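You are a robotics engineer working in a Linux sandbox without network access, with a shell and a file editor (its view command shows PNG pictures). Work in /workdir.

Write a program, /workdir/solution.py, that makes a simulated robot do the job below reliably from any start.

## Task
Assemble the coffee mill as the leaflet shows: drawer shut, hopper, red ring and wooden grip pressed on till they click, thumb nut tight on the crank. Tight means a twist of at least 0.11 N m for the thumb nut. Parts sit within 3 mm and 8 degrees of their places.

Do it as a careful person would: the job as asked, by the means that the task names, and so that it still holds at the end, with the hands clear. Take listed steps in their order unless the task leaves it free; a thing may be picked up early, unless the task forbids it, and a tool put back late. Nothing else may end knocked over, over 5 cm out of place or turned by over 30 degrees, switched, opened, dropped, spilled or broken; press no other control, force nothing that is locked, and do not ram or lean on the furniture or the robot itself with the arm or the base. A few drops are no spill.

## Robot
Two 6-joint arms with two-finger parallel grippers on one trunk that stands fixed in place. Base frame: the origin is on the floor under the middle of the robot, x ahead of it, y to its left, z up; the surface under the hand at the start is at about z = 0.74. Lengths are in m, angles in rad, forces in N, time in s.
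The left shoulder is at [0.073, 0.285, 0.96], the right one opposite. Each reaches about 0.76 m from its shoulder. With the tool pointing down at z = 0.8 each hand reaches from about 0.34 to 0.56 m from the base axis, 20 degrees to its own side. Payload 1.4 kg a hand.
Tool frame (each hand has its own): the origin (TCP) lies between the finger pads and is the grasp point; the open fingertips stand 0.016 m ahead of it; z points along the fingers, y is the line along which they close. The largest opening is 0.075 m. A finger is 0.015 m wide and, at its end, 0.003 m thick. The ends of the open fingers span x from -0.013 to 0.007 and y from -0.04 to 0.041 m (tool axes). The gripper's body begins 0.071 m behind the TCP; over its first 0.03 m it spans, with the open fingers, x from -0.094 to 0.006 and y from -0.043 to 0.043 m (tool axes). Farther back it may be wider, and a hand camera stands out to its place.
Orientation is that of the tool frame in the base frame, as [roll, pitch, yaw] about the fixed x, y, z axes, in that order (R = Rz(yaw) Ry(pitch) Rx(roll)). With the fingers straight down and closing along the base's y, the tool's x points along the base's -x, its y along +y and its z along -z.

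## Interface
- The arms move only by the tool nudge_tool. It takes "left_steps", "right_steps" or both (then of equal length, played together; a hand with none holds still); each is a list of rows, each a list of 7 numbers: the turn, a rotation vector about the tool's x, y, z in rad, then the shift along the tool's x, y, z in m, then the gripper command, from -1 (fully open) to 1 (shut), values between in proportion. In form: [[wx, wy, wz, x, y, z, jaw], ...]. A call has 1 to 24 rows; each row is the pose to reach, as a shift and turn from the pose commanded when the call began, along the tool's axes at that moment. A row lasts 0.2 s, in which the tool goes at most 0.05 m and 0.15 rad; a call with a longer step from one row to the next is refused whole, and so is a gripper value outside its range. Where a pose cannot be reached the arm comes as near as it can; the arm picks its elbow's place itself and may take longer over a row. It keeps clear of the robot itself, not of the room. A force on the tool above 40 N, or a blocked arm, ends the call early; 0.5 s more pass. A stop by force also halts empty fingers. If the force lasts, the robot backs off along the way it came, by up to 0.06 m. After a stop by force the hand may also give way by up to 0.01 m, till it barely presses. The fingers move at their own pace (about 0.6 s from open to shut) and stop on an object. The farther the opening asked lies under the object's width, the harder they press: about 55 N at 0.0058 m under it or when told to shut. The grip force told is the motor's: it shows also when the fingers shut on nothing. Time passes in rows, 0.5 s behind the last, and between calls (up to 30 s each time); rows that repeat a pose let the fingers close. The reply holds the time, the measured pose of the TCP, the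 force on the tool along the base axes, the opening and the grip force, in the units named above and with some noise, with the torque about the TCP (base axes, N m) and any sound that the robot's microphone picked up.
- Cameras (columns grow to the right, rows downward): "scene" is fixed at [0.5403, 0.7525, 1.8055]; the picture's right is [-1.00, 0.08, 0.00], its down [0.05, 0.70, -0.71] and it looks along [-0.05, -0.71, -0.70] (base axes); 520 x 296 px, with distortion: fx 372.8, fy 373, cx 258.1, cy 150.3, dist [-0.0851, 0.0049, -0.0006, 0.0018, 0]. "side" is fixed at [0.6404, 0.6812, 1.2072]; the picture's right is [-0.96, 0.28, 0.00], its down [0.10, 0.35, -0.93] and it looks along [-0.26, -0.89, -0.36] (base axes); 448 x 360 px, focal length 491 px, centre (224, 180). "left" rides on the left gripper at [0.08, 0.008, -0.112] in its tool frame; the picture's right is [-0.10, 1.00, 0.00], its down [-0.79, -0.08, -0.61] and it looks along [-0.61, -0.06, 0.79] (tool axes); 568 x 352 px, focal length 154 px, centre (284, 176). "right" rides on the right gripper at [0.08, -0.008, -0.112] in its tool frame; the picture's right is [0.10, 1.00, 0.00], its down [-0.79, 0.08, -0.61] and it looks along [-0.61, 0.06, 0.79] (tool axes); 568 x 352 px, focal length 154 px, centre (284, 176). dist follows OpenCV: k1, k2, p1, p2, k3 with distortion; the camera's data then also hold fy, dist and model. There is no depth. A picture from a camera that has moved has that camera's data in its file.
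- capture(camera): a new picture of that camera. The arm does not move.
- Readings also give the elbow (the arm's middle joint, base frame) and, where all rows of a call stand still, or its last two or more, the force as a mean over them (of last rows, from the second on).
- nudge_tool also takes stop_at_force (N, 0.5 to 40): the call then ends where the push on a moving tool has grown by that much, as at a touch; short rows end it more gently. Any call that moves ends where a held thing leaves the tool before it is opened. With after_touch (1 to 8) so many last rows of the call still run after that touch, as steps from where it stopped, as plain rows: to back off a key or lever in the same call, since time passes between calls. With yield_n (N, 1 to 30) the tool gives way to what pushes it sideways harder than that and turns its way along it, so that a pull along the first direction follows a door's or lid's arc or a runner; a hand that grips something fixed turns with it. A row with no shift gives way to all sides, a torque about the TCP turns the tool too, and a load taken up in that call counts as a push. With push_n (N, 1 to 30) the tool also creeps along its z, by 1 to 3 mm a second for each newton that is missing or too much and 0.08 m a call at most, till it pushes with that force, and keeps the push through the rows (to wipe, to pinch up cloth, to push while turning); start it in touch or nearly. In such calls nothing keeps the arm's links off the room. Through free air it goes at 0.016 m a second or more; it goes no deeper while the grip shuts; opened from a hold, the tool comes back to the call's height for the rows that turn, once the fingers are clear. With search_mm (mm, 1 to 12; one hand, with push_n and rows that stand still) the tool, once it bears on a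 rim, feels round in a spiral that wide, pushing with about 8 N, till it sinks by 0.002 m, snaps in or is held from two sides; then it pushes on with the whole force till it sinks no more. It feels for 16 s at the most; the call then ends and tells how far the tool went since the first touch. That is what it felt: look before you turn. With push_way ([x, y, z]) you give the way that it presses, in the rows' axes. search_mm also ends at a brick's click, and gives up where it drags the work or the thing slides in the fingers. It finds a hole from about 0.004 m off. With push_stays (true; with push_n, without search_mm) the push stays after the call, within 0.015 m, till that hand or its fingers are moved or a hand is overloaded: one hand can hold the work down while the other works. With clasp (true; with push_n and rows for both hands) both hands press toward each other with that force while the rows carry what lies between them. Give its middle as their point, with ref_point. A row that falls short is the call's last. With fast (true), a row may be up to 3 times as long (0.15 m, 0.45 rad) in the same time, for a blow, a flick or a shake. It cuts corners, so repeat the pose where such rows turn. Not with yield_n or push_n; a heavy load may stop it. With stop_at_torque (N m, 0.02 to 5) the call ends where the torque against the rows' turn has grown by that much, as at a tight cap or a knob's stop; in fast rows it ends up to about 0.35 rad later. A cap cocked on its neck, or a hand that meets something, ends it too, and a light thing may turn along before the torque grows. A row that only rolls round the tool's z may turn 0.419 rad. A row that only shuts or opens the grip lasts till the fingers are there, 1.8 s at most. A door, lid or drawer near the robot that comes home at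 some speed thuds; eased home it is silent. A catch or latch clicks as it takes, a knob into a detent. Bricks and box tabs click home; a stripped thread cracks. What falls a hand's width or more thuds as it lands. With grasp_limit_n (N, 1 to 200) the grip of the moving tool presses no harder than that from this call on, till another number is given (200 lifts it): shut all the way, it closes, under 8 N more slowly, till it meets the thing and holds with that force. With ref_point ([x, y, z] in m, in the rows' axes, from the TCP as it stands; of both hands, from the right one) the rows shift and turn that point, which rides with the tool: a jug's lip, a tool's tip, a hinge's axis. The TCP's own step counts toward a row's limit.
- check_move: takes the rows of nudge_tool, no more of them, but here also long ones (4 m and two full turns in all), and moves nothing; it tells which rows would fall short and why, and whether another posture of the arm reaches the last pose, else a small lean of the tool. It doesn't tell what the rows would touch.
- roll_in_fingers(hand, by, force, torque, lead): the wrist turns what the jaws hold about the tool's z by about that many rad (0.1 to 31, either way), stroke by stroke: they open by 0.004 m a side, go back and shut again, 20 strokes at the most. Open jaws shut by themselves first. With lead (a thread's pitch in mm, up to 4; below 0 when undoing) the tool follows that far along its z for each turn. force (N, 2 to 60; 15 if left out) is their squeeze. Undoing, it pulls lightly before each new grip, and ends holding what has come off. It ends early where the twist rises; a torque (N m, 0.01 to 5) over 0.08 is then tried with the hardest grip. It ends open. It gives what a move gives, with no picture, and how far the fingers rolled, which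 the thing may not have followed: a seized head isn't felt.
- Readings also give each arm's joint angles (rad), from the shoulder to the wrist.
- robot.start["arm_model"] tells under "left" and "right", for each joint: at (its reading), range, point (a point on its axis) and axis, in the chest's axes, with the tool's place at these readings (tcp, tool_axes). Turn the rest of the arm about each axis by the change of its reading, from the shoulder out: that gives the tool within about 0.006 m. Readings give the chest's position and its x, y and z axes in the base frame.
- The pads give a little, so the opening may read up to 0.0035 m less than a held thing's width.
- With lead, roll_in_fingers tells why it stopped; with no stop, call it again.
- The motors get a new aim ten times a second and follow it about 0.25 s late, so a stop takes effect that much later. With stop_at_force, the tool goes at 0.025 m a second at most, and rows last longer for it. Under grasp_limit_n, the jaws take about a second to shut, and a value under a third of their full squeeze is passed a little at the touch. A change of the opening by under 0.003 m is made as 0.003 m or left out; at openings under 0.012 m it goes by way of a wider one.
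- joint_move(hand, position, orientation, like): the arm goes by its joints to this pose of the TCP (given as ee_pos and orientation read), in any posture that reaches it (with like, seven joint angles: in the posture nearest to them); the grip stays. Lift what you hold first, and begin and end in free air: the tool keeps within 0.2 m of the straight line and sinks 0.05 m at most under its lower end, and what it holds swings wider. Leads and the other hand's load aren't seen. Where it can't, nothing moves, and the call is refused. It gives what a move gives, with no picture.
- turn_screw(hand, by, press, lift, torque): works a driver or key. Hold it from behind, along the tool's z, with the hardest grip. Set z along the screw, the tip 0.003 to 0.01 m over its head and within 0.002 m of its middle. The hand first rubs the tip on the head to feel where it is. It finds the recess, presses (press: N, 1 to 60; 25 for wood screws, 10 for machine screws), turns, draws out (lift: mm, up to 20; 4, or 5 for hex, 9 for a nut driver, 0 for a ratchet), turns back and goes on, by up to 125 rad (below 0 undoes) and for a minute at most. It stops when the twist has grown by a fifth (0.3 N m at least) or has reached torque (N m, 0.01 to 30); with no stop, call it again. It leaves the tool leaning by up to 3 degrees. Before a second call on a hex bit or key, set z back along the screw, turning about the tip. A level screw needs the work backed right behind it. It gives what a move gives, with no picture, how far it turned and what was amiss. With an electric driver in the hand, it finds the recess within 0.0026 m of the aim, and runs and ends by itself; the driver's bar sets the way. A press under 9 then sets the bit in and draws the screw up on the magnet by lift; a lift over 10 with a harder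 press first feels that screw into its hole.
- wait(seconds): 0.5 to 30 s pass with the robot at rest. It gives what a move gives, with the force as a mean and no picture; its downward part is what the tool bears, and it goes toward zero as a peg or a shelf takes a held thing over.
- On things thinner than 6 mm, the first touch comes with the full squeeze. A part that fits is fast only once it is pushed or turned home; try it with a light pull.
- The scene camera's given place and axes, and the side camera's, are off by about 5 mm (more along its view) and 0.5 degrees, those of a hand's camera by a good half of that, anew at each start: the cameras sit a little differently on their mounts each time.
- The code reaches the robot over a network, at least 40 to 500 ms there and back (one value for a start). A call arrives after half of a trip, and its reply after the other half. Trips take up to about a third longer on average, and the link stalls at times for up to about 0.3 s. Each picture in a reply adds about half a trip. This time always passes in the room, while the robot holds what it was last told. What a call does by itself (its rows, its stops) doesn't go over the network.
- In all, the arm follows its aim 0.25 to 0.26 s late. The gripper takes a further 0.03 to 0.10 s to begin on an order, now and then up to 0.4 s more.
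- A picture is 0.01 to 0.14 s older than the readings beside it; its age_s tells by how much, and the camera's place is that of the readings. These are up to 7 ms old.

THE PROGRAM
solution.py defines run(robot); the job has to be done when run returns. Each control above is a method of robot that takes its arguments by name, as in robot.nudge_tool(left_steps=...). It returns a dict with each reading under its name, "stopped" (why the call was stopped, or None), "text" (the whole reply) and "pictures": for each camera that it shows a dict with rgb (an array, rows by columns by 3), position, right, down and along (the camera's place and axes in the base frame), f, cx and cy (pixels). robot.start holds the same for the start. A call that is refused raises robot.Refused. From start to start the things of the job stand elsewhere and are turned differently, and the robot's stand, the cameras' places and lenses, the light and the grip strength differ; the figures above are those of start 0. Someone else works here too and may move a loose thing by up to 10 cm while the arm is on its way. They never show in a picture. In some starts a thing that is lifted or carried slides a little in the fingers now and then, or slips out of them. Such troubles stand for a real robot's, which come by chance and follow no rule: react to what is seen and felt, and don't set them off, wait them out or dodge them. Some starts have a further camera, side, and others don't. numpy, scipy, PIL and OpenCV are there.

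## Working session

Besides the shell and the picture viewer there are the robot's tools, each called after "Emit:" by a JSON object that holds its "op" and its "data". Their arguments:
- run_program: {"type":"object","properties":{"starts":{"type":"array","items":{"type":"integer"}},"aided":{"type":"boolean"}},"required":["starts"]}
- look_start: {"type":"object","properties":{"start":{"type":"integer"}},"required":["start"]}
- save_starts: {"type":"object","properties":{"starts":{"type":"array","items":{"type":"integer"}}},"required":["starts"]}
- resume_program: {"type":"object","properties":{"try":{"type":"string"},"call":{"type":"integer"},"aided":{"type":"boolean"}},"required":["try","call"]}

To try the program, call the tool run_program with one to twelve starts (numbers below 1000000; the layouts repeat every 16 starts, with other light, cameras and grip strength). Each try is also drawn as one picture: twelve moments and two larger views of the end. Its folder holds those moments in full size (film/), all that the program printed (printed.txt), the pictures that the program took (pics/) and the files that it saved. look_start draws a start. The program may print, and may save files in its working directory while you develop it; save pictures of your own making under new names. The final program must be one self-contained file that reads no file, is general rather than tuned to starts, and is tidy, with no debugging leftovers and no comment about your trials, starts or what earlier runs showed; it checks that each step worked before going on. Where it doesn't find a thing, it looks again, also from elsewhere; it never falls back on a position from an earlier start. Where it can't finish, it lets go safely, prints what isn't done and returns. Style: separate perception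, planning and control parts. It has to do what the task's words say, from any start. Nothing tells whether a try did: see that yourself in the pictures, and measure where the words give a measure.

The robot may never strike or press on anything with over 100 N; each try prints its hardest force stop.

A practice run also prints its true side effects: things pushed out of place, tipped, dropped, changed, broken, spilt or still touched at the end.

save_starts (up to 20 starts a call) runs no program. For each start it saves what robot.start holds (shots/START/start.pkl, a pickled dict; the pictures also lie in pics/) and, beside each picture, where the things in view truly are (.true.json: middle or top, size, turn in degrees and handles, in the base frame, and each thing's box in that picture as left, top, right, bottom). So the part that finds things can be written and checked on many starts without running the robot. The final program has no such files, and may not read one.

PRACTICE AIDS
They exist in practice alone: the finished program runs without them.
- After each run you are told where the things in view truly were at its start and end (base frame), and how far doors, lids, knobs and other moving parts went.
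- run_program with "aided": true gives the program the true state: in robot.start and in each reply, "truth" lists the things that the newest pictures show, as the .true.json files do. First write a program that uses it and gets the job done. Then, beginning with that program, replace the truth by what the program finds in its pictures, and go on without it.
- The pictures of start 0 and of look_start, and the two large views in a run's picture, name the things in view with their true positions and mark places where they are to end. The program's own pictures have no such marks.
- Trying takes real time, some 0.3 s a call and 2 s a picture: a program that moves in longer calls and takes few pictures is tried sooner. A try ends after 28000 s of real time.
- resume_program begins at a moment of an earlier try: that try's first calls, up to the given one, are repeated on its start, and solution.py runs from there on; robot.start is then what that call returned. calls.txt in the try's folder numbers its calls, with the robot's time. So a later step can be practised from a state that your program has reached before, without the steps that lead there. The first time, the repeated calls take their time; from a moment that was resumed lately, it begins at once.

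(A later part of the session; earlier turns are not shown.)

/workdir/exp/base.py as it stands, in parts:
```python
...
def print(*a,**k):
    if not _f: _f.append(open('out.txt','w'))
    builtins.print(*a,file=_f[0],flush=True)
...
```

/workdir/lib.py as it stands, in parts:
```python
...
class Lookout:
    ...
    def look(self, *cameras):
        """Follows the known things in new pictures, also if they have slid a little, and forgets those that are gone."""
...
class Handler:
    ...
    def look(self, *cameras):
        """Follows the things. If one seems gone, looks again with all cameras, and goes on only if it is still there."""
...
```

```bash
cd /workdir && sed -n '/PICK drawer/,/SHUT/p' runs/038_start18/out.txt | sed 's/  */ /g; s/PRINT Setback in trying to/!!/' | cut -c1-150 | head -50; cat src/b_shapes.py | sed -n 1,119p
```

```text
 51 PICK drawer left cost 2.0 tilt 24 width 4 from [465.7 355.2] goal [509.7 -29.8 740. ] yaw 60
 64 lifted w 3.3 drawer e-t [2.8 4.9 0. ] yaw 0 tilt 1/0 foot 39
 74 PICK drawer right cost 0.2 tilt 18 width 12 from [511.7 -31.7] goal [ 336. -157. 751.] yaw 15
 88 >> stopped in row 5 (right hand): the held thing left the tool; the commanded pose is now the measured one
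 88 !! shut the drawer: stopped in row 5 (right hand): the held thing left the tool; the commanded pose is now the measured one
 97 find 0.89 col 0.80 4 drawer e-t [6.4 2.9 0.5] yaw -0 tilt 0/0 foot 0
 97 PICK drawer right cost 0.3 tilt 18 width 12 from [503.2 -34. ] goal [ 335.8 -155.9 751.1] yaw 15
112 lifted w 11.2 drawer e-t [6.8 2.4 0.1] yaw -0 tilt 1/0 foot 36
116 aligned [2.7 0.2 1.7] drawer e-t [3.9 0.5 1.2] yaw -0 tilt 1/2 foot 15 box e-t [4.5 3.4 0.3] yaw 
121 aligned [-1.1 0.4 -0.6] drawer e-t [4.4 0.8 1. ] yaw 1 tilt 1/2 foot 12 box e-t [4.5 3.4 0.3] yaw 
127 inserted left 93.5 drawer e-t [ 2.9 2.3 -0.7] yaw 1 tilt 1/3 foot 10
128 !! shut the drawer: the drawer sticks
130 PICK drawer right cost 0.1 tilt 18 width 12 from [ 334.5 -153.5] goal [ 335.7 -155.9 751.1] yaw 15
130 lifted w 11.2 drawer e-t [ 3.5 0.6 -0. ] yaw -0 tilt 1/4 foot 119
134 aligned [1.5 0.3 1. ] drawer e-t [4.5 1.5 0.6] yaw 0 tilt 1/3 foot 14 box e-t [4.5 2.4 0.3] yaw 
139 aligned [ 0.2 1. -0.3] drawer e-t [4.6 0.5 0.3] yaw 0 tilt 1/3 foot 11 box e-t [4.5 2.4 0.3] yaw 
145 inserted left 93.0 drawer e-t [ 2.8 2.2 -0.5] yaw 1 tilt 1/4 foot 10
146 !! shut the drawer: the drawer sticks
148 PICK drawer right cost 0.1 tilt 18 width 12 from [ 335.6 -152.5] goal [ 335.8 -155.9 751.1] yaw 15
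148 lifted w 11.2 drawer e-t [3.6 0.6 0.2] yaw 1 tilt 1/3 foot 120
152 aligned [ 1.5 -0. 0.8] drawer e-t [4.6 0.4 0.4] yaw 1 tilt 1/3 foot 13 box e-t [4.5 1.4 0.3] yaw 
155 aligned [-0.3 -0.3 0.1] drawer e-t [4.2 0.2 0.8] yaw 0 tilt 1/2 foot 12 box e-t [4.5 1.4 0.3] yaw 
161 inserted left 91.9 drawer e-t [2.9 2.3 0.1] yaw 1 tilt 1/3 foot 10
162 !! shut the drawer: the drawer sticks
164 PICK drawer right cost 0.1 tilt 18 width 12 from [ 334.8 -151.8] goal [ 335.9 -155.9 751.1] yaw 15
164 lifted w 11.2 drawer e-t [3.7 1.3 0.6] yaw 0 tilt 1/4 foot 119
168 aligned [ 2.1 -0.2 0.3] drawer e-t [ 4.6 0.3 -0.1] yaw 1 tilt 1/2 foot 14 box e-t [4.5 0.4 0.2] yaw 
171 aligned [-0.7 -0.2 -0.6] drawer e-t [5.1 0.4 0. ] yaw 1 tilt 1/2 foot 12 box e-t [4.5 0.4 0.2] yaw 
179 inserted left 43.3 drawer e-t [ 4.6 1.3 -0.1] yaw 0 tilt 0/0 foot 10
192 look left right right 0.09
192 SHUT drawer e-t [4.5 1.9 0.1] yaw -0 tilt 0/0 foot 10 [-0.6 -0.3 -0.4]
# ======================================================================================
# Geometry: the things and the hands (origin in the middle of the foot, z up)
# ======================================================================================

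CRANK_LENGTH = 70.1
SHAPES = {
    "box": Shape(
        block(63.7, 63.7, (0.5, 9.8), WALNUT, 2.3),
        block((-54, -33.2), 54, (9.8, 72), CHERRY, 0.5),
        block((33.2, 54), 54, (9.8, 72), CHERRY, 0.5),
        block(33.2, 54, (50.3, 72), CHERRY),
        block(33.2, (45, 54), (9.8, 50.3), CHERRY),
        block(58, 58, (72, 84.4), LID, 2.3),
        Lathe([(19.9, 84.4), (27.4, 84.4), (27.4, 95.9), (19.9, 95.9)], IRON, slot=11)),
    "drawer": Shape(
        block((-31.7, -28.3), (-32.8, 59.2), (0, 39.6), BEECH, 0.5),
        block((28.3, 31.7), (-32.8, 59.2), (0, 39.6), BEECH, 0.5),
        block(28.3, (55.5, 59.2), (0, 39.6), BEECH, 0.5),
        block(28.3, (-32.8, -29.4), (0, 39.6), BEECH, 0.5),
        block(28.3, (-29.4, 55.5), (0, 4.5), BEECH),
        block(38.3, (-41, -32.8), (0.3, 45.4), WALNUT, 1),
        Lathe([(0, -59.8), (7.3, -59.8), (8.6, -57.5), (8.6, -52.4), (3.7, -48.9), (3.7, -41), (0, -41)],
              BRASS, (0, 0, 24.9), rot_x(-np.pi / 2))),
    "burr": Shape(
        Lathe([(13.6, 0.5), (18.8, 0.5), (18.8, 19.9), (13.6, 19.9)], STEEL),
        Lathe([(12.5, 0.5), (13.6, 0.5), (13.6, 19.9)], IRON),
        block((-25.6, -18), 3.9, (0.5, 9.6), STEEL),
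        block((18, 25.6), 3.9, (0.5, 9.6), STEEL),
        shade=[drum(12.5, (0.5, 1), IRON)]),
    "shaft": Shape(
        drum(3.9, (0, 19.2), STEEL),
        Lathe([(0, 19.2), (12.2, 19.2), (4.9, 46.1), (0, 46.1)], IRON),
        drum(3.9, (46.1, 99.8), STEEL),
        block(2.6, 2.6, (99.8, 110.5), STEEL),
        Lathe([(0, 110.5), (2.2, 110.5), (2.2, 121.5), (1.5, 123.4), (0, 123.4)], STEEL)),
    "stand": Shape(block(27.3, 27.3, (0.5, 24.1), WALNUT, 2.3)),
    "hopper": Shape(
        Lathe([(0, 0.5), (30.7, 0.5), (29.6, 20.6), (45.8, 51.5), (42.6, 52.6), (14, 24), (0, 24)], BRASS),
        block(44.5, 4.6, (51.8, 56.2), IRON),
        drum(8.8, (48, 61.1), IRON)),
    "ring": Shape(Lathe([(4.3, 0.3), (14.9, 0.3), (14.9, 13), (4.3, 13)], RED)),
    "crank": Shape(
        drum(9, (0.3, 10), IRON),
        drum(7.8, (0.3, 10), IRON, (CRANK_LENGTH, 0, 0)),
        block((0, CRANK_LENGTH), 5.6, (3.7, 8.6), IRON),
        drum(2.9, (10, 23.5), STEEL, (CRANK_LENGTH, 0, 0))),
    "nut": Shape(Lathe([(0, 0.3), (11.8, 0.3), (11.8, 11.6), (9.9, 16.5), (5, 18.6), (0, 19)], BRASS),
                 drum(3, (0.2, 1), IRON)),
    "grip": Shape(Lathe([(0, 0.3), (10.8, 0.3), (10.8, 15.7), (14.8, 24), (13.9, 31), (6, 36.3), (0, 36)], CHERRY)),
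}
WEIGHT = {"box": 8.6, "drawer": 0.6, "burr": 0.8, "shaft": 0.7, "hopper": 1.5, "ring": 0.1, "crank": 0.5, "nut": 0.4,
          "grip": 0.1}
ROUND, TWO_ENDED = ("shaft", "ring", "nut", "grip"), ("burr", "hopper")
SHAFT_IN_STAND = shift([0, 0, 5 * MM])

# How parts come to rest when they fall over (degrees): the lean, the spins that look different,
# and the lean at which the part has to be let go to tip back to the rest before.
Rest = namedtuple("Rest", "lean spins tipping")
TOPPLED = {"shaft": [(95.6, [0], 0)], "hopper": [(73.5, [0, 45, 90, 135], 6)], "grip": [(80.5, [0], 12)],
           "ring": [(90, [0], 22)], "nut": [(90, [0], 22), (180, [0], 98)], "burr": [(90, [55, 90, 125], 22), (180, [0], 106)],
           "crank": [(90, [90, -90], 52), (170, [180], 76)]}
RESTS = {name: [Rest(*(np.multiply(angles, DEG) for angles in rest)) for rest in [(0, [0], 0), *TOPPLED.get(name, [])]]
         for name in SHAPES}


def nearest_rest(name, lean):
    return min(RESTS[name], key=lambda rest: abs(rest.lean - lean))


def foot_height(name, R):
    """How high the origin is when the thing touches a plane with these axes."""
    return -(R[..., 2, :] @ SHAPES[name].corners.T).min(-1) * (lean_of(R) > 0.01)


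def resting(name, lean=0.0, spin=0.0):
    """The pose in which a thing rests on a plane, with its middle over the origin."""
    R = rot_y(lean) @ rot_z(spin)
    return pose(R, (R @ SHAPES[name].middle) * [-1, -1, 0] + np.multiply.outer(foot_height(name, R), UP))


def settled(name, T):
    """The pose that a thing takes when it is let go on the table at T."""
    R = rot_exp(unit(np.cross(UP, T[:3, 2])) * (nearest_rest(name, lean_of(T)).lean - lean_of(T))) @ T[:3, :3]
    return pose(R, [*T[:2, 3], TABLE_Z + foot_height(name, R)])


# The leaflet leans back from its lower edge. Its pictures: to the right and up from the middle of that edge.
LEAFLET_SLOPE = rot_x(62 * DEG)
LEAFLET = Shape(Hull([(x, y, z) for x in (-215, 215) for y, z in ((-5, 0), (140, 272), (195, 0))], TABLE))
LEAFLET_PICTURES = [[(-153, 220), (-52, 219), (49, 206), (149, 209)], [(-150, 122), (-50, 111), (51, 120), (157, 104)],
                    [(-176, 25), (-23, 38), (124, 49)]]

# Cross-sections of a finger: z, then x of its front and back, then y of its inside and outside.
FINGER_SECTIONS = [(16, 5.5, -3, 0.4, 3.1), (0, 5.9, -13.7, -0.4, 5.3), (-20, 7.4, -31.3, 0.8, 9.6),
                   (-42, 6.7, -48.8, 1.7, 19.8), (-58, 8.3, -76, 2.3, 24.3)]


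def finger_shape(side):
    rims = [[(x, side * y, z) for x in (front, back) for y in ys] for z, front, back, *ys in FINGER_SECTIONS]
    return Shape(*[Hull(a + b, FINGER) for a, b in zip(rims, rims[1:])],
                 block((-93, 7), (side * 3, side * 24), (-70, -57), ROBOT))


FINGERS = {side: finger_shape(side) for side in (-1, 1)}
PALM = Shape(block((-96, 2), 46, (-94, -66), ROBOT), drum(33, (-200, -94), ROBOT, (-44, 0, 0)),
             block((-92, -70), 20, (-115, -94), ROBOT))
HAND_CAMERA = Shape(block((-15, 85), 14, (-134, -122), ROBOT), block((80, 109), 22, (-143, -114), ROBOT))
WRIST_MOTORS = Shape(block((-35, 108), 40, (-35, 90), ROBOT))
LIMB = Shape(drum(45, (-40, 295), ROBOT))
TRUNK = Shape(block((-100, 150), 430, (810, 900), ROBOT), drum(35, (900, 1500), ROBOT),
              drum(55, (900, 1010), ROBOT, (60, 300, 0)), drum(55, (900, 1010), ROBOT, (60, -300, 0)))


def hand_shapes(tool, opening):
    """Both fingers, the palm and the camera, for one or many tool poses."""
    half = np.multiply.outer(opening, [0, 0.5, 0])
    return [(shape, tool @ shift(side * half)) for side, shape in FINGERS.items()] + [(PALM, tool), (HAND_CAMERA, tool)]
```

```bash
cd /workdir && cat src/e_planning.py
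```

```text
# ======================================================================================
# Planning: grasps
# ======================================================================================

# Where a part may be held (mm, degrees). The fingertips go up to `bite` beyond the point and stay above
# `floor`. The part can be fitted to the mill if the tool's tilt is under `fitting_tilt`, else only carried.
# With `rim`, the hand is rolled a quarter turn and pinches the near side of a rim of that radius.
# Fingers that close ASKEW on flat sides turn the part into line with them. SIDEWAYS and OVERTURNED tilts are for toppled parts.
TILTS, SIDEWAYS, OVERTURNED = np.r_[-66:42:6, 42:54:2, 54:67:3], np.r_[-140:-66:6, 72:147:6], np.r_[132:235:6]
Grip = namedtuple("Grip", "point floor headings width opening cost fitting_tilt bite tilts rim", defaults=(0, 14, TILTS, 0))
ALL_ROUND = np.arange(0, 360, 15)
ALONG_X, ALONG_Y, ASKEW = (0, 180), (90, 270), (15, 30, 150, 165, 195, 210, 330, 345)
ABOUT_X, NEAR_X, NEAR_Y = (ALL_ROUND[np.abs(wrap(ALL_ROUND - way, 180)) < span] for way, span in ((0, 20), (0, 65), (90, 65)))
GRIPS = {
    "box": [Grip((0, 0, 91), 86, NEAR_X, 54.8, 75, 0)],
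    "drawer": [*(Grip((x, -35.2, 33), 22, ALONG_X, 11.6, 30, 0, 40) for x in (-17, 17)),
               *(Grip((x, y, 34), 18, ALONG_Y, 4, 26, cost) for x in (-30, 30) for y, cost in ((5, 0.3), (48, 0.8))),
               *(Grip((x, 57.5, 34), 18, ALONG_X, 4, 26, 0.7) for x in (-15, 15)),
               *(Grip((x, -36.9, 43), 41.2, ways, 8.2, 34, 2) for x in (-31, 31) for ways in (ALONG_X, ASKEW))],
    "burr": [Grip((0, 0, 16.5), 12, NEAR_X, 37.6, 58, 0, 55), Grip((0, 0, 17.5), 12, ALL_ROUND, 37.6, 58, 1, 0, 4),
             Grip((0, 0, 12), 0, NEAR_X, 37.6, 58, 2, 0, 4, SIDEWAYS), Grip((0, 0, 5), -99, ALONG_Y, 51.2, 66, 2, 0, 4, SIDEWAYS),
             Grip((0, 0, 8), -99, NEAR_X, 37.6, 58, 2, 0, 4, OVERTURNED)],
    "shaft": [Grip((0, 0, 84), 60, ALL_ROUND, 8, 32, 0, 65),
              *(Grip((0, 0, z), -99, ALONG_X, 8, 24, 0.5, 70, 4.5, np.r_[TILTS, SIDEWAYS]) for z in (58, 72)),
              Grip((0, 0, 62), -99, (-10, 10, 170, 190), 8, 20, 1.5, 0, 4, np.r_[TILTS, SIDEWAYS])],
    "hopper": [Grip((0, 0, 55), 42, ALONG_X, 17.4, 38, 0, 35), Grip((0, 0, 55), 42, ASKEW, 17.4, 38, 0.5),
               Grip((-21, 0, 55), 46, (0,), 9.4, 28, 1), Grip((21, 0, 55), 46, (180,), 9.4, 28, 1),
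               Grip((0, 0, 48.5), 30, NEAR_Y, 4, 26, 2, 0, 11, np.arange(30, 53, 3), 42.3)],
    "ring": [Grip((0, 0, 7), 2, ALL_ROUND, 29, 50, 0, 35, 10), Grip((0, 0, 10), 2, ALL_ROUND, 29, 50, 1, 0, 4),
             Grip((0, 0, 7), -99, ABOUT_X, 29, 44, 1.5, 0, 4, SIDEWAYS)],
    "crank": [Grip((0, 0, 6), 2, ALONG_X, 18.6, 40, 0.3, 40), Grip((20, 0, 7), 2, ALONG_X, 11.4, 34, 0, 40),
              Grip((35, 0, 7), 2, ASKEW, 11.4, 38, 0.6), Grip((35, 0, 6.1), -99, NEAR_Y, 4.9, 18, 2, 0, 3, [90], 1),
              Grip((42, 0, 6), -99, ALONG_X, 11.4, 34, 2, 0, 4, OVERTURNED)],
    "nut": [Grip((0, 0, 7), 2.5, ALL_ROUND, 23.4, 44, 0, 1, 9), Grip((0, 0, 9), 2.5, ALL_ROUND, 23.4, 44, 1, 0, 4),
            Grip((0, 0, 7), -99, ABOUT_X, 23.4, 38, 1.5, 0, 4, SIDEWAYS),
            Grip((0, 0, 6), -99, ALL_ROUND, 23.4, 38, 1.5, 0, 4, OVERTURNED)],
    "grip": [Grip((0, 0, 26), 14, ALL_ROUND, 29.8, 50, 0, 35, 11), Grip((0, 0, 26), 14, ALL_ROUND, 29.8, 50, 1, 0, 5),
             Grip((0, 0, 26), -99, ABOUT_X, 29.8, 44, 1.5, 0, 5, SIDEWAYS)],
}
Grasp = namedtuple("Grasp", "approach tool width opening cost fits")

# The outermost corners of one half of the shut hand, and the part of the opening by which each moves out.
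HAND_CORNERS = np.array([*((x * MM, y * MM, z * MM, 0.5) for z, *xs, _, y in FINGER_SECTIONS[::4] for x in xs),
                         (-0.1, 0.05, -0.062, 0), (0.006, 0.05, -0.062, 0), (0.113, 0.025, -0.11, 0)])


def grasps_of(name):
    """Tool poses in the part's frame, before and after the fingers close, at which the open hand clears the part."""
    found = []
    for grip in GRIPS[name]:
        heading, tilt, roll = np.multiply(grid(grip.headings, grip.tilts, [-90, 90] if grip.rim else [0]), DEG)
        depth = grip.point[2] - grip.floor - 5.5 * np.abs(np.sin(tilt))
        overlap = np.clip(depth / np.maximum(np.cos(tilt), 0.1), 4, grip.bite)
        lift = np.maximum(overlap * np.cos(tilt) - depth, 0)
        R = tool_axes(0 * tilt, tilt) @ rot_z(roll)
        hand = pose(R, (np.outer(lift, UP) - (16 - overlap)[:, None] * R[..., 2] - [grip.rim, 0, 0]) * MM)
        approach, tool = (pose(rot_z(turn), np.array(grip.point) * MM) @ hand
                          for turn in (heading, heading - wrap(heading, np.pi) * (grip.headings is ASKEW)))
        cost = grip.cost + 20 * (tilt - tilt.min()) ** 2 * (grip.rim > 0)
        found.append([approach, tool, *np.outer([grip.width * MM, grip.opening * MM], np.ones(len(R))), cost,
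                      np.abs(tilt) < grip.fitting_tilt * DEG])
    grasps = Grasp(*map(np.concatenate, zip(*found)))
    clear = gaps(hand_shapes(grasps.approach, grasps.opening), [(SHAPES[name], np.eye(4))], 3 * MM) > 1.4 * MM
    return Grasp(*(a[clear] for a in grasps))


# ======================================================================================
# Planning: transfers, paths and viewpoints
# ======================================================================================

class Setback(Exception):
    """A step didn't go as planned."""


class NoWay(Setback):
    """No plan was found, or the arm couldn't follow it."""


Transfer = namedtuple("Transfer", "cost hand grasp goal")
LEAST_ROOM, TRAVEL_GAP, ARM_GAP, HOLD_GAP = 0.09, 30 * MM, 15 * MM, 5 * MM
LIFT, RAKE_WAY, NEARLY_SHUT, DEAD_END = 40 * MM, 70 * MM, 4 * MM, 10.0
REST = np.array([-0.1, 0.0, 1.7, 1.15, np.pi / 2, 0.0])
BACK_OFF = shift([0, 0, -40 * MM])
DRAWER_MOUTH = shift(np.array([0, -135, 11]) * MM)
BOX_ROOM, DRAWER_ROOM = Shape(block(78, 78, (-9, 99), TABLE)), Shape(block(54, (-205, 0), (-9, 99), TABLE))


def rooms_against(name):
    """The spaces round the box that this thing has to stay out of."""
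    return [BOX_ROOM] if name == "drawer" else [BOX_ROOM, DRAWER_ROOM]


def raised(T, height):
    return shift(np.multiply.outer(height, UP)) @ T


def within_limits(q, room=LEAST_ROOM):
    return np.clip(q, JOINT_LOW + room, JOINT_HIGH - room)


def joint_line(hand, start, end, step):
    """Joint vectors after `start` up to `end`, between which no part of the hand goes much over `step`."""
    T = forward(hand, np.linspace(start, end, 9))
    way = norm(np.diff(apply(T, np.array([[0, 0, 0], [0.1, 0, -0.13], [-0.1, 0, -0.1]])), axis=0)).max() * 8
    return np.linspace(start, end, int(way / step) + 2)[1:]


class Planner:
    """Chooses how to move, from what the world is believed to be."""

    def __init__(self, world):
        self.world = world
        self.random = np.random.default_rng(0)
        self.grasps = {name: grasps_of(name) for name in GRIPS}
        self.ways_barred = Counter()

    def clearance(self, hand, q, opening, without=(), load=None, other_parked=False, keep_clear=()):
        """For a stack of joint readings: how near the arm and its load come to anything."""
        world = self.world
        moving = world.arm_shapes(hand, q, opening)[:-1]
        if load:
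            moving.append((SHAPES[load], moving[2][1] @ inv(world.tool(hand)) @ world.pose(load)))
        fixed = world.thing_bodies([*without, *(world.group(load) if load else [])]) + [(TRUNK, np.eye(4)), *keep_clear]
        other = world.arm_shapes(OTHER[hand], REST, FULL_OPENING) if other_parked else world.arm_bodies(OTHER[hand])
        spare = ARM_GAP if other_parked else 0
        gap = np.minimum(gaps(moving, fixed, TRAVEL_GAP), gaps(moving, other, TRAVEL_GAP + spare) - spare)
        heights = [(T[:, 2, :3] @ shape.corners.T).min(1) + T[:, 2, 3] - TABLE_Z for shape, T in moving]
        return np.min([gap, *heights[2 if without else 0:]], axis=0)

    def reach_costs(self, name, hand, tools, rise, steepness=1.0):
        """For tool poses by place and grasp: how awkward it is for the arm to hold the part there and `rise` above."""
        grasps = self.grasps[name]
        q, above = (self.world.joints_for(hand, T) for T in (tools, raised(tools, rise)))
        room = np.minimum(joint_room(q), joint_room(above))
        tilt = np.arctan2(-tools[..., 2, 0], -tools[..., 2, 2])
        cost = 2 * steepness * (tilt - 0.2) ** 2 + 0.15 * q[..., 5] ** 2 + 4 * np.maximum(0.25 - room, 0) + grasps.cost
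        along_x, along_y, along_z, height = np.moveaxis(tools[..., 2, :], -1, 0)
        slopes = np.stack([along_x, -np.abs(along_y), along_z, -np.abs(along_y) * grasps.opening], -1)
        over_table = height + (slopes @ HAND_CORNERS.T).min(-1) > TABLE_Z + 0.7 * MM
        return np.where((room > LEAST_ROOM) & over_table, cost, np.inf)

    def crowding_costs(self, name, hand, tools, rise, costs, touching=()):
        """Adds to these costs for how near the hand comes to other things."""
        costs, ignored = costs.copy(), [*self.world.group(name), *touching]
        place, grasp = np.nonzero(np.isfinite(costs))
        if len(place):
            tools, opening = tools[place, grasp], self.grasps[name].opening[grasp]
            _, first, same = np.unique(tools.reshape(-1, 16).round(4) + 0.0, True, True, axis=0)
            gap = np.min([self.clearance(hand, self.world.joints_for(hand, raised(tools[first], height)), opening[first],
                                         ignored, other_parked=True) for height in (0, rise)], axis=0)
            costs[place, grasp] += np.where(gap > HOLD_GAP, 2 * (1 - gap / TRAVEL_GAP) ** 3, np.inf)[same.ravel()]
        return costs

    def holding(self, name, places):
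        return places[:, None] @ self.grasps[name].tool

    def fitting_costs(self, name, places, rise, touching=(), hands=HANDS):
        tools, costs = self.holding(name, places), {}
        for hand in HANDS:
            reach = np.where(self.grasps[name].fits & (hand in hands), self.reach_costs(name, hand, tools, rise, 3), np.inf)
            costs[hand] = self.crowding_costs(name, hand, tools, rise, reach, touching)
        return costs

    def pick_costs(self, name):
        """By hand and grasp. For a part that is held already, only the present grasp counts."""
        world, grasps, holder = self.world, self.grasps[name], self.world.holder(name)
        if holder:
            miss = np.abs((world.pose(name) @ grasps.tool - world.tool(holder)) * [1, 1, 1, 50]).sum((1, 2)) + 0.3 * grasps.cost
            return {hand: np.where((miss == miss.min()) & (hand == holder), 0, np.inf)[None] for hand in HANDS}
        tools = (world.pose(name) @ grasps.approach)[None]
        return {hand: self.crowding_costs(name, hand, tools, LIFT, self.reach_costs(name, hand, tools, LIFT, 0.3))
                + self.ways_barred[name, hand] for hand in HANDS}

    def discourage(self, name, grasp):
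        """Makes a grasp that has failed, and its neighbours, dearer."""
        grasps = self.grasps[name]
        grasps.cost[np.abs((grasps.approach - grasp.approach) * [1, 1, 1, 30]).max((1, 2)) < 0.15] += 1

    def best_of(self, name, goals, costs):
        """The cheapest transfer from tables of costs by hand, goal and grasp."""
        hand = min(costs, key=lambda h: costs[h].min())
        goal, grasp = np.unravel_index(costs[hand].argmin(), costs[hand].shape)
        return Transfer(costs[hand].min(), hand, Grasp(*(a[grasp] for a in self.grasps[name])), goals[goal])

    def transfer(self, name, goals, goal_costs):
        """The best way to take the part straight to one of the goals."""
        pick = self.pick_costs(name)
        return self.best_of(name, goals, {hand: pick[hand] + goal_costs[hand] for hand in HANDS})

    def free_spots(self, name, rest, keep_clear):
        """Places on the table with room for the part in this resting pose, and their costs."""
        world, shape = self.world, SHAPES[name]
        x, y, yaw = grid(np.arange(0.24, 0.56, 0.03), np.arange(-0.54, 0.55, 0.03), ALL_ROUND[::2] * DEG)
        spots = pose(rot_z(yaw), np.c_[x, y, np.full(len(x), TABLE_Z)])[self.random.permutation(len(x))[:1200]]
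        margin = (80 if lean_of(rest) > 0.1 else 30) * MM
        spots = spots[world.on_table(apply(spots @ rest, shape.corners + margin * unit(shape.corners - shape.middle)))]
        gap = gaps([(shape, spots @ rest)], [*world.thing_bodies([name]), *keep_clear], 60 * MM)
        spots, gap = spots[gap > 30 * MM][:160], gap[gap > 30 * MM][:160]
        if not len(spots):
            raise NoWay("no free spot for the " + name)
        return spots, 20 * (60 * MM - gap) + 1.5 * norm(spots[:, :3, 3] - world.pose(name)[:3, 3])

    def by_way_of(self, name, drops, rests, extra, onward):
        """The best transfer to one of the `drops`; its cost includes taking the part on from where it then rests."""
        pick, some = self.pick_costs(name), np.arange(len(drops))
        for closely in (False, True):
            leave, take = {}, {}
            for hand, (costs, places) in itertools.product(HANDS, ((leave, drops), (take, rests))):
                tools = self.holding(name, places[some])
                costs[hand] = self.reach_costs(name, hand, tools, LIFT, 0.5) + (pick if costs is leave else onward)[hand]
                if closely:
                    costs[hand] = self.crowding_costs(name, hand, tools, LIFT, costs[hand])
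            later = np.min([take[hand].min(1) for hand in HANDS], axis=0)
            later = np.minimum(later, DEAD_END + 10 * norm(rests[some, :2, 3] - BETWEEN_ARMS)) + extra[some]
            totals = {hand: leave[hand] + later[:, None] for hand in HANDS}
            if not closely:
                some = np.min([cost.min(1) for cost in totals.values()], axis=0).argsort()[:12]
        return self.best_of(name, drops[some], totals)

    def stopover(self, name, goal_costs=None, keep_clear=()):
        """The best way to a free spot of the table. A toppled part is set on its edge, from where it tips back."""
        place, plans = self.world.pose(name), []
        rest, spin = RESTS[name][1] if name == "shaft" else nearest_rest(name, lean_of(place)), spin_of(place)
        tipped = nearest_rest(name, rest.tipping).lean
        onward = {hand: goal_costs[hand].min(0) if goal_costs and not tipped else 0 for hand in HANDS}
        if name != "shaft":
            spots, extra = self.free_spots(name, resting(name), keep_clear)
            spins = self.random.choice(ALL_ROUND, len(spots)) * DEG if rest.lean == np.pi else spin
            drops = spots @ resting(name, rest.tipping, spins)
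            plans.append(self.by_way_of(name, drops, spots @ resting(name, tipped, spins), extra, onward))
            onward = {hand: 5 + self.reach_costs(name, hand, self.holding(name, drops[:60]), LIFT, 0.5).min(0)
                      for hand in HANDS if rest.lean}
        if onward:
            lying = resting(name, rest.lean, spin)
            spots, extra = self.free_spots(name, lying, keep_clear)
            plans.append(self.by_way_of(name, spots @ lying, spots @ lying, extra + len(plans), onward))
        return min(plans, key=lambda plan: plan.cost)

    def rake(self, name):
        """The hand, and two tool poses, for drawing a thing away with shut fingers from where it can't be gripped."""
        world, shape, place, plans = self.world, SHAPES[name], self.world.pose(name), []
        middle, top = apply(place, shape.middle)[:2], apply(place, shape.corners)[:, 2].max() - TABLE_Z
        for hand in HANDS:
            heading, tilt, roll, beyond, height = grid(
                bearing(hand, middle) + ALL_ROUND[::2] * DEG, np.arange(0, 67, 11) * DEG, np.array([-90, 0, 90]) * DEG,
                np.arange(0, shape.radius + 0.025, 4 * MM), np.array([0.25, 0.5, 0.75, 1]) * top + 3 * MM)
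            away, R = rot_z(heading)[..., 0], tool_axes(heading, tilt) @ rot_z(roll)
            start = pose(R, [*middle, TABLE_Z] + beyond[:, None] * away + np.outer(height, UP) - 16 * MM * R[..., 2])

            def touches(tools):
                return gaps(hand_shapes(tools, 0.0), [(shape, place)], MM) < MM

            some = np.flatnonzero(joint_room(world.joints_for(hand, start)) > LEAST_ROOM)
            some = some[world.on_table(np.r_[middle, 0] - 2 * RAKE_WAY * away[some, None])]
            some = some[~(touches(start[some]) | touches(raised(start[some], LIFT / 2)))]
            some = some[touches(shift(-6 * MM * away[some] - 2 * MM * UP) @ start[some])]
            drawn = shift(-RAKE_WAY * away[some])
            hindered = gaps([(shape, shift(-part * RAKE_WAY * away[some]) @ place) for part in (0.3, 0.6, 1)],
                            world.thing_bodies([name]), 20 * MM).clip(0)
            cost = (height[some] / top + 0.3 * tilt[some] ** 2 - 100 * hindered
                    + 10 * np.abs(norm((drawn @ place)[:, :2, 3] - ARM_BASE[hand][:2]) - 0.38))
            best = cost.argsort()[:200]
            start, end = start[some[best]], drawn[best] @ start[some[best]]
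            if len(best):
                cost = cost[best] + self.ease(hand, [raised(start, LIFT), start, end, raised(end, LIFT)], 0.0, [name])
                plans.append((cost.min(), hand, start[cost.argmin()], end[cost.argmin()]))
        if not any(np.isfinite(plan[0]) for plan in plans):
            raise NoWay("the %s is out of reach" % name)
        return min(plans, key=lambda plan: plan[0])[1:]

    def site(self):
        """Where to stand the box so that both hands reach it from above, and what lies in the way there."""
        world = self.world
        x, y, yaw = grid([0.3, 0.32, 0.34, 0.36], np.arange(-3, 4) * 0.025, ALL_ROUND * DEG)
        sites = pose(rot_z(yaw), np.c_[x, y, np.full(len(x), TABLE_Z)])
        sites = sites[world.on_table(apply(sites, SHAPES["box"].corners)) & ((sites @ DRAWER_MOUTH)[:, 0, 3] > 0.26)]
        reach = np.sort([norm(sites[:, :2, 3] - ARM_BASE[hand][:2]) for hand in HANDS], axis=0)
        in_way = {name: gaps([(room, sites) for room in rooms_against(name)], [(SHAPES[name], world.pose(name))], MM) <= 0
                  for name in SHAPES if name in world.known - {"box"}}
        extra = (60 * np.maximum(reach[0] - 0.38, 0) + 15 * np.maximum(reach[1] - 0.385, 0)
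                 + sum(np.where(blocks, 1 if name in GRIPS else np.inf, 0) for name, blocks in in_way.items()))
        pick, tools = self.pick_costs("box"), self.holding("box", sites)
        costs = {hand: pick[hand] + self.reach_costs("box", hand, tools, LIFT, 0) + extra[:, None] for hand in HANDS}
        best = np.min(list(costs.values()), axis=(0, 2)).argsort()[:30]
        drawer = np.min(list(self.fitting_costs("drawer", sites[best] @ DRAWER_MOUTH, LIFT, GRIPS).values()), axis=(0, 2))
        plan = self.best_of("box", sites[best], {hand: costs[hand][best] + drawer[:, None] for hand in HANDS})
        index = np.abs(sites - plan.goal).sum((1, 2)).argmin()
        return plan, [name for name in in_way if in_way[name][index]]

    def path(self, hand, goal, load=None):
        """Joint waypoints to the goal that keep well clear of everything."""
        start, opening = self.world.links[hand].q, self.world.opening[hand]
        ends = np.array([start, goal])
        tips = forward(hand, ends)
        end_gaps = self.clearance(hand, ends, opening, load=load)
        nodes = [start, goal]
        for q, T in zip(ends, tips):
            inward = -rot_z(bearing(hand, T[:3, 3]))[:, 0]
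            nodes += [within_limits(inverse(hand, shift(up * UP + back * inward) @ T), 0.12)
                      for up, back in ((.03, 0), (.06, 0), (.1, 0), (.15, 0), (.22, 0), (.03, .07), (.1, .1), (.22, .1))]
            nodes += [np.r_[q[0], REST[1:]], np.r_[q[0], REST[1:] - [0.1, 0.2, 0, 0, 0]]]
        nodes = np.array(nodes)
        places = forward(hand, nodes)[:, :3, 3]
        lengths = norm(places[:, None] - places) + 0.1 * norm(nodes[:, None] - nodes) + 0.01

        def is_free(i, j, margin):
            q = joint_line(hand, nodes[i], nodes[j], 15 * MM)
            ways = norm(forward(hand, q)[:, None, :3, 3] - tips[:, :3, 3])
            needed = np.minimum((end_gaps - 0.3 * np.abs(end_gaps) - MM + 0.25 * ways).min(1), margin)
            return (self.clearance(hand, q, opening, load=load) >= needed).all()

        for margin in (0.95 * TRAVEL_GAP, 0.5 * TRAVEL_GAP):
            edges, checked = lengths.copy(), {}
            while True:
                came_from = dijkstra(edges, indices=1, return_predecessors=True)[1]
                if came_from[0] < 0:
                    break
                route = [0]
                while route[-1] != 1:
                    route.append(came_from[route[-1]])
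                for i, j in zip(route, route[1:]):
                    if (i, j) not in checked:
                        checked[i, j] = is_free(i, j, margin)
                    if not checked[i, j]:
                        edges[i, j] = edges[j, i] = 0
                        break
                else:
                    return nodes[route[1:]]
        raise NoWay("no free path for the %s arm" % hand)

    def viewpoint(self, hand, target, names, slope, across=None, keep_clear=()):
        """Joints from which the hand's camera sees `target` from about `slope` above, crosswise to `across`."""
        world = self.world
        toward = bearing(hand, target)
        azimuth, rise, distance, aside, tilt = grid(toward + np.arange(-80, 81, 20) * DEG, slope + np.arange(-1, 3) * 0.2,
                                                    [.15, .18, .22, .27, .34, .45], np.arange(-40, 41, 20) * DEG,
                                                    np.arange(10, 75, 12) * DEG)
        sight = tool_axes(azimuth, np.pi / 2 - rise)[..., 2]
        R, eye = tool_axes(azimuth + aside, tilt), target - distance[:, None] * sight
        tools = pose(R, eye - R @ world.mounts[hand][:3, 3])
        q = world.joints_for(hand, tools)
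        x, y, z = (sight[:, None] @ R @ world.mounts[hand][:3, :3])[:, 0].T
        cost = distance * (6 + 4 * z) + 1.5 * np.abs(rise - slope) + 0.1 * norm(q - REST)
        if across is not None:
            cost += 1.5 * np.cos(azimuth - across) ** 2
        usable = np.flatnonzero((joint_room(q) > 0.15) & (np.abs(x) < 1.1 * z) & (y > -0.7 * z) & (y < 0.5 * z))
        usable = usable[cost[usable].argsort()]
        marks = target + 14 * MM * np.r_[np.eye(3), -np.eye(3)[:2]]
        others = world.thing_bodies(names) + world.arm_bodies(OTHER[hand])[2:]
        for batch in batches(usable, 60):
            for k in batch[self.clearance(hand, q[batch], FULL_OPENING, keep_clear=keep_clear) >= TRAVEL_GAP]:
                depth = cast(others + hand_shapes(tools[k], FULL_OPENING)[:3], eye[k], unit(marks - eye[k]))[0]
                if (depth > norm(marks - eye[k])).all():
                    return q[k]
        raise NoWay("no viewpoint for the %s camera" % hand)

    def ease(self, hand, tools, opening, touching, keep_clear=()):
        """For stacks of tool poses that the hand goes through in turn: the cost of their tightness."""
        q = self.world.joints_for(hand, np.array(tools))
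        room, gap = joint_room(q).min(0), np.zeros(q.shape[1])
        if (room > LEAST_ROOM).any():
            gap[room > LEAST_ROOM] = np.min([self.clearance(hand, row[room > LEAST_ROOM], opening, touching, None, True, keep_clear)
                                             for row in q], axis=0)
        return np.where(gap > HOLD_GAP, 10 * np.maximum(0.16 - room, 0) + 100 * np.maximum(12 * MM - gap, 0), np.inf)

    def backstop(self, hand, centre):
        """The tool pose at which the flat, shut fingers lie across the circle that the crank's pin runs on, or None."""
        direction, tilt = grid(-SIDE[hand] * np.arange(0, 121, 15) * DEG, np.arange(62, 79, 4) * DEG)
        R = tool_axes(direction + np.pi - SIDE[hand] * 20 * DEG, tilt) @ rot_z(SIDE[hand] * np.pi / 2)
        tools = pose(R, centre + CRANK_LENGTH * MM * rot_z(direction)[..., 0]) @ shift([0, 0, 4 * MM])
        cost = self.ease(hand, [tools, raised(tools, LIFT), tools @ BACK_OFF], NEARLY_SHUT, ["nut", "crank"]) - 0.5 * tilt
        return tools[cost.argmin()] if np.isfinite(cost.min()) else None

    def pinch(self, hand, middle, opening, keep_clear):
        """The tool pose at which the flat fingers close on the crank's end from above and from below."""
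        inward = np.arctan2(*(self.world.pose("crank")[:3, 3] - middle)[1::-1])
        aside, tilt, roll = np.multiply(grid(np.arange(-75, 76, 15), np.arange(62, 81, 3), [-90, 90]), DEG)
        tools = pose(tool_axes(inward + aside, tilt) @ rot_z(roll), middle) @ shift([4 * MM, 0, -MM])
        cost = self.ease(hand, [tools, tools @ BACK_OFF], opening, ["grip", "crank"], keep_clear)
        if np.isinf(cost.min()):
            raise NoWay("the crank's end is out of reach")
        return tools[(cost + 10 * (tilt - 76 * DEG) ** 2 + 0.3 * aside ** 2).argmin()]

    def reaches_over(self, hand, point):
        return joint_room(self.world.joints_for(hand, pose(tool_axes(bearing(hand, point), 0.0), point))) > LEAST_ROOM

    def poke(self, box, point):
        """The hand, and its axes, that best pushes along the box's y at this point with the flat of its fingers."""
        heading, tilt = grid(yaw_of(box) + np.array([0, np.pi]), np.arange(-24, 37, 6) * DEG)
        R = tool_axes(heading, tilt)
        tools = [pose(R, point + box[:3, :3] @ way) for way in ((0, -HOLD_GAP, 0), (0, -0.065, 0), (0, -0.065, 0.05))]
        costs = {hand: self.ease(hand, tools, 0.0, ["drawer"]) + tilt ** 2
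                 + 0.2 * norm(self.world.joints_for(hand, tools[2]) - self.world.links[hand].q) for hand in HANDS}
        hand = min(HANDS, key=lambda h: costs[h].min())
        if np.isinf(costs[hand].min()):
            raise NoWay("the drawer's knob is out of reach")
        return hand, R[costs[hand].argmin()]
```

```bash
cd /workdir && grep -h "inserted.*burr\|PICK burr.*goal .* 82" runs/02[679]_*/out.txt runs/03[68]_*/out.txt | awk '/PICK/{t=$4" "$8} /inserted/{printf "%s l%s f%s; ", t,$4,$NF}' | fold -w 200; ls runs/*/log.pkl | wc -l; ls -la runs/*/log.pkl | tail -3
```

```text
left 6 l11.1 f96; left 6 l11.1 f96; left 6 l11.0 f96; left 6 l11.1 f96; left 12 l-1.0 f84; right 12 l-0.7 f84; left 12 l-0.2 f85; left 12 l-0.8 f85; left 12 l-0.7 f84; left 6 l-0.5 f84; left 12 l-0.9 
f84; left 18 l1.2 f85; left 12 l0.3 f85; right 12 l-0.4 f84; left 12 l-0.2 f84; left 12 l-0.1 f83; left 12 l-1.0 f84; left 12 l-1.0 f85; left 12 l-1.2 f84; left 12 l-0.6 f85; left 30 l-0.4 f84; left 1
2 l0.9 f86; left 18 l1.5 f85; left 12 l-1.5 f84; left 18 l0.3 f85; left 12 l0.4 f86; left 12 l0.2 f85; left 12 l-1.5 f84; left 30 l1.5 f86; left 12 l-0.8 f84; left 18 l-0.9 f84; left 12 l-1.2 f84; lef
t 12 l-0.6 f85; left 6 l-0.7 f84; right 30 l4.6 f90; right 30 l4.1 f89; right 30 l4.4 f89; right 30 l4.1 f89; right 30 l4.5 f89; right 30 l4.4 f89; right 30 l1.3 f86; left 12 l-1.2 f85; right 12 l0.1 
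f86; left 12 l-0.6 f84; 38
-rw-r--r-- 1 agent agent 17998037 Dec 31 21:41 runs/020_start4/log.pkl
-rw-r--r-- 1 agent agent 14980679 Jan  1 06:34 runs/026_start1/log.pkl
-rw-r--r-- 1 agent agent 31319491 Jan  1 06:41 runs/026_start11/log.pkl
```

```bash
cd /workdir && cat > t33.py <<'E'
import glob,re,collections
S=collections.defaultdict(list); Z=collections.defaultdict(list); SB=collections.Counter(); n=0
for d in sorted(glob.glob('runs/02[679]_*')+glob.glob('runs/03[68]_*')):
    t=open(d+'/out.txt').read(); n+=1
    for m in re.finditer(r'(\d+) +aligned[^\n]*drawer e-t \[([^\]]*)\] yaw (\S+) tilt (\d+)/(\d+) foot (\d+)[^\n]*\n(?:[^\n]*look[^\n]*\n)* *(\d+) +inserted left (\S+)',t):
        S[int(m[5])].append('%d%s'%(int(m[7])-int(m[1]),'X' if float(m[8])>55 else ''))
    for m in re.finditer(r'SEATED (\w+) .* match (\S+) \[([^\]]*)\]',t): Z[m[1]].append((float(m[3].split()[2]),float(m[2])))
    for m in re.finditer(r'Setback in trying to ([^:]*): (.*)',t): SB[m[1]+': '+re.sub(r'stopped in row.*held thing.*','DROP',m[2])[:50]]+=1
for k in sorted(S): print(k,*S[k])
for k,v in Z.items(): print(k,min(v)[0],max(v)[0],'match min',min(b for a,b in v))
print(n); [print(v,k) for k,v in SB.most_common()]
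E
python t33.py; sed -n '/^def spread/,/^$/p;/def loosen/,/^$/p' src/*.py
```

```text
1 9 9 8 8 8 8 6X 8 9 8 6X 8 8 8 6X 9 9 8 8
2 8 10 9 9 12 9 10 7 7 13 8 8 8 6X 6X 9 9 9 6X 6X 8 9
3 7 6X
burr 83.3 84.3 match min 0.78
shaft 57.0 58.2 match min 0.73
hopper 83.4 84.2 match min 0.8
ring 145.1 146.1 match min 0.94
crank 159.8 161.2 match min 0.79
grip 169.8 171.0 match min 0.89
36
10 fit the burr: the burr doesn't go home
8 shut the drawer: the left arm fell short
8 shut the drawer: the drawer sticks
5 fit the burr: the burr isn't as it was
4 shut the drawer: the drawer isn't where it was
3 stand the box ready: DROP
3 tighten the nut: DROP
3 stand the box ready: the box isn't where it was
3 shut the drawer: DROP
2 fit the burr: the burr is turned in the fingers
2 fit the hopper: the hopper isn't as it was
2 fit the hopper: DROP
1 fit the hopper: the hopper isn't where it was
1 fit the hopper: the fingers didn't get the hopper
1 tighten the nut: the nut doesn't go over the shaft's end
1 put the grip on: the grip doesn't go home
1 fit the ring: DROP
1 stand the box ready: the burr isn't where it was
1 fit the hopper: the hopper doesn't go home
1 shut the drawer: the fingers didn't get the drawer
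1 fit the burr: DROP
1 fit the burr: the fingers didn't get the burr
def spread(xy, z, lean, yaw):
    """Standard deviations of a pose, from mm and degrees."""
    return np.array([xy * MM, xy * MM, z * MM, lean * DEG, lean * DEG, yaw * DEG])

    def loosen(self, name, sigma):
        slot = self.things[name].slot
        self.cov[slot, slot] += np.diag(np.square(sigma) + 1e-12)
```

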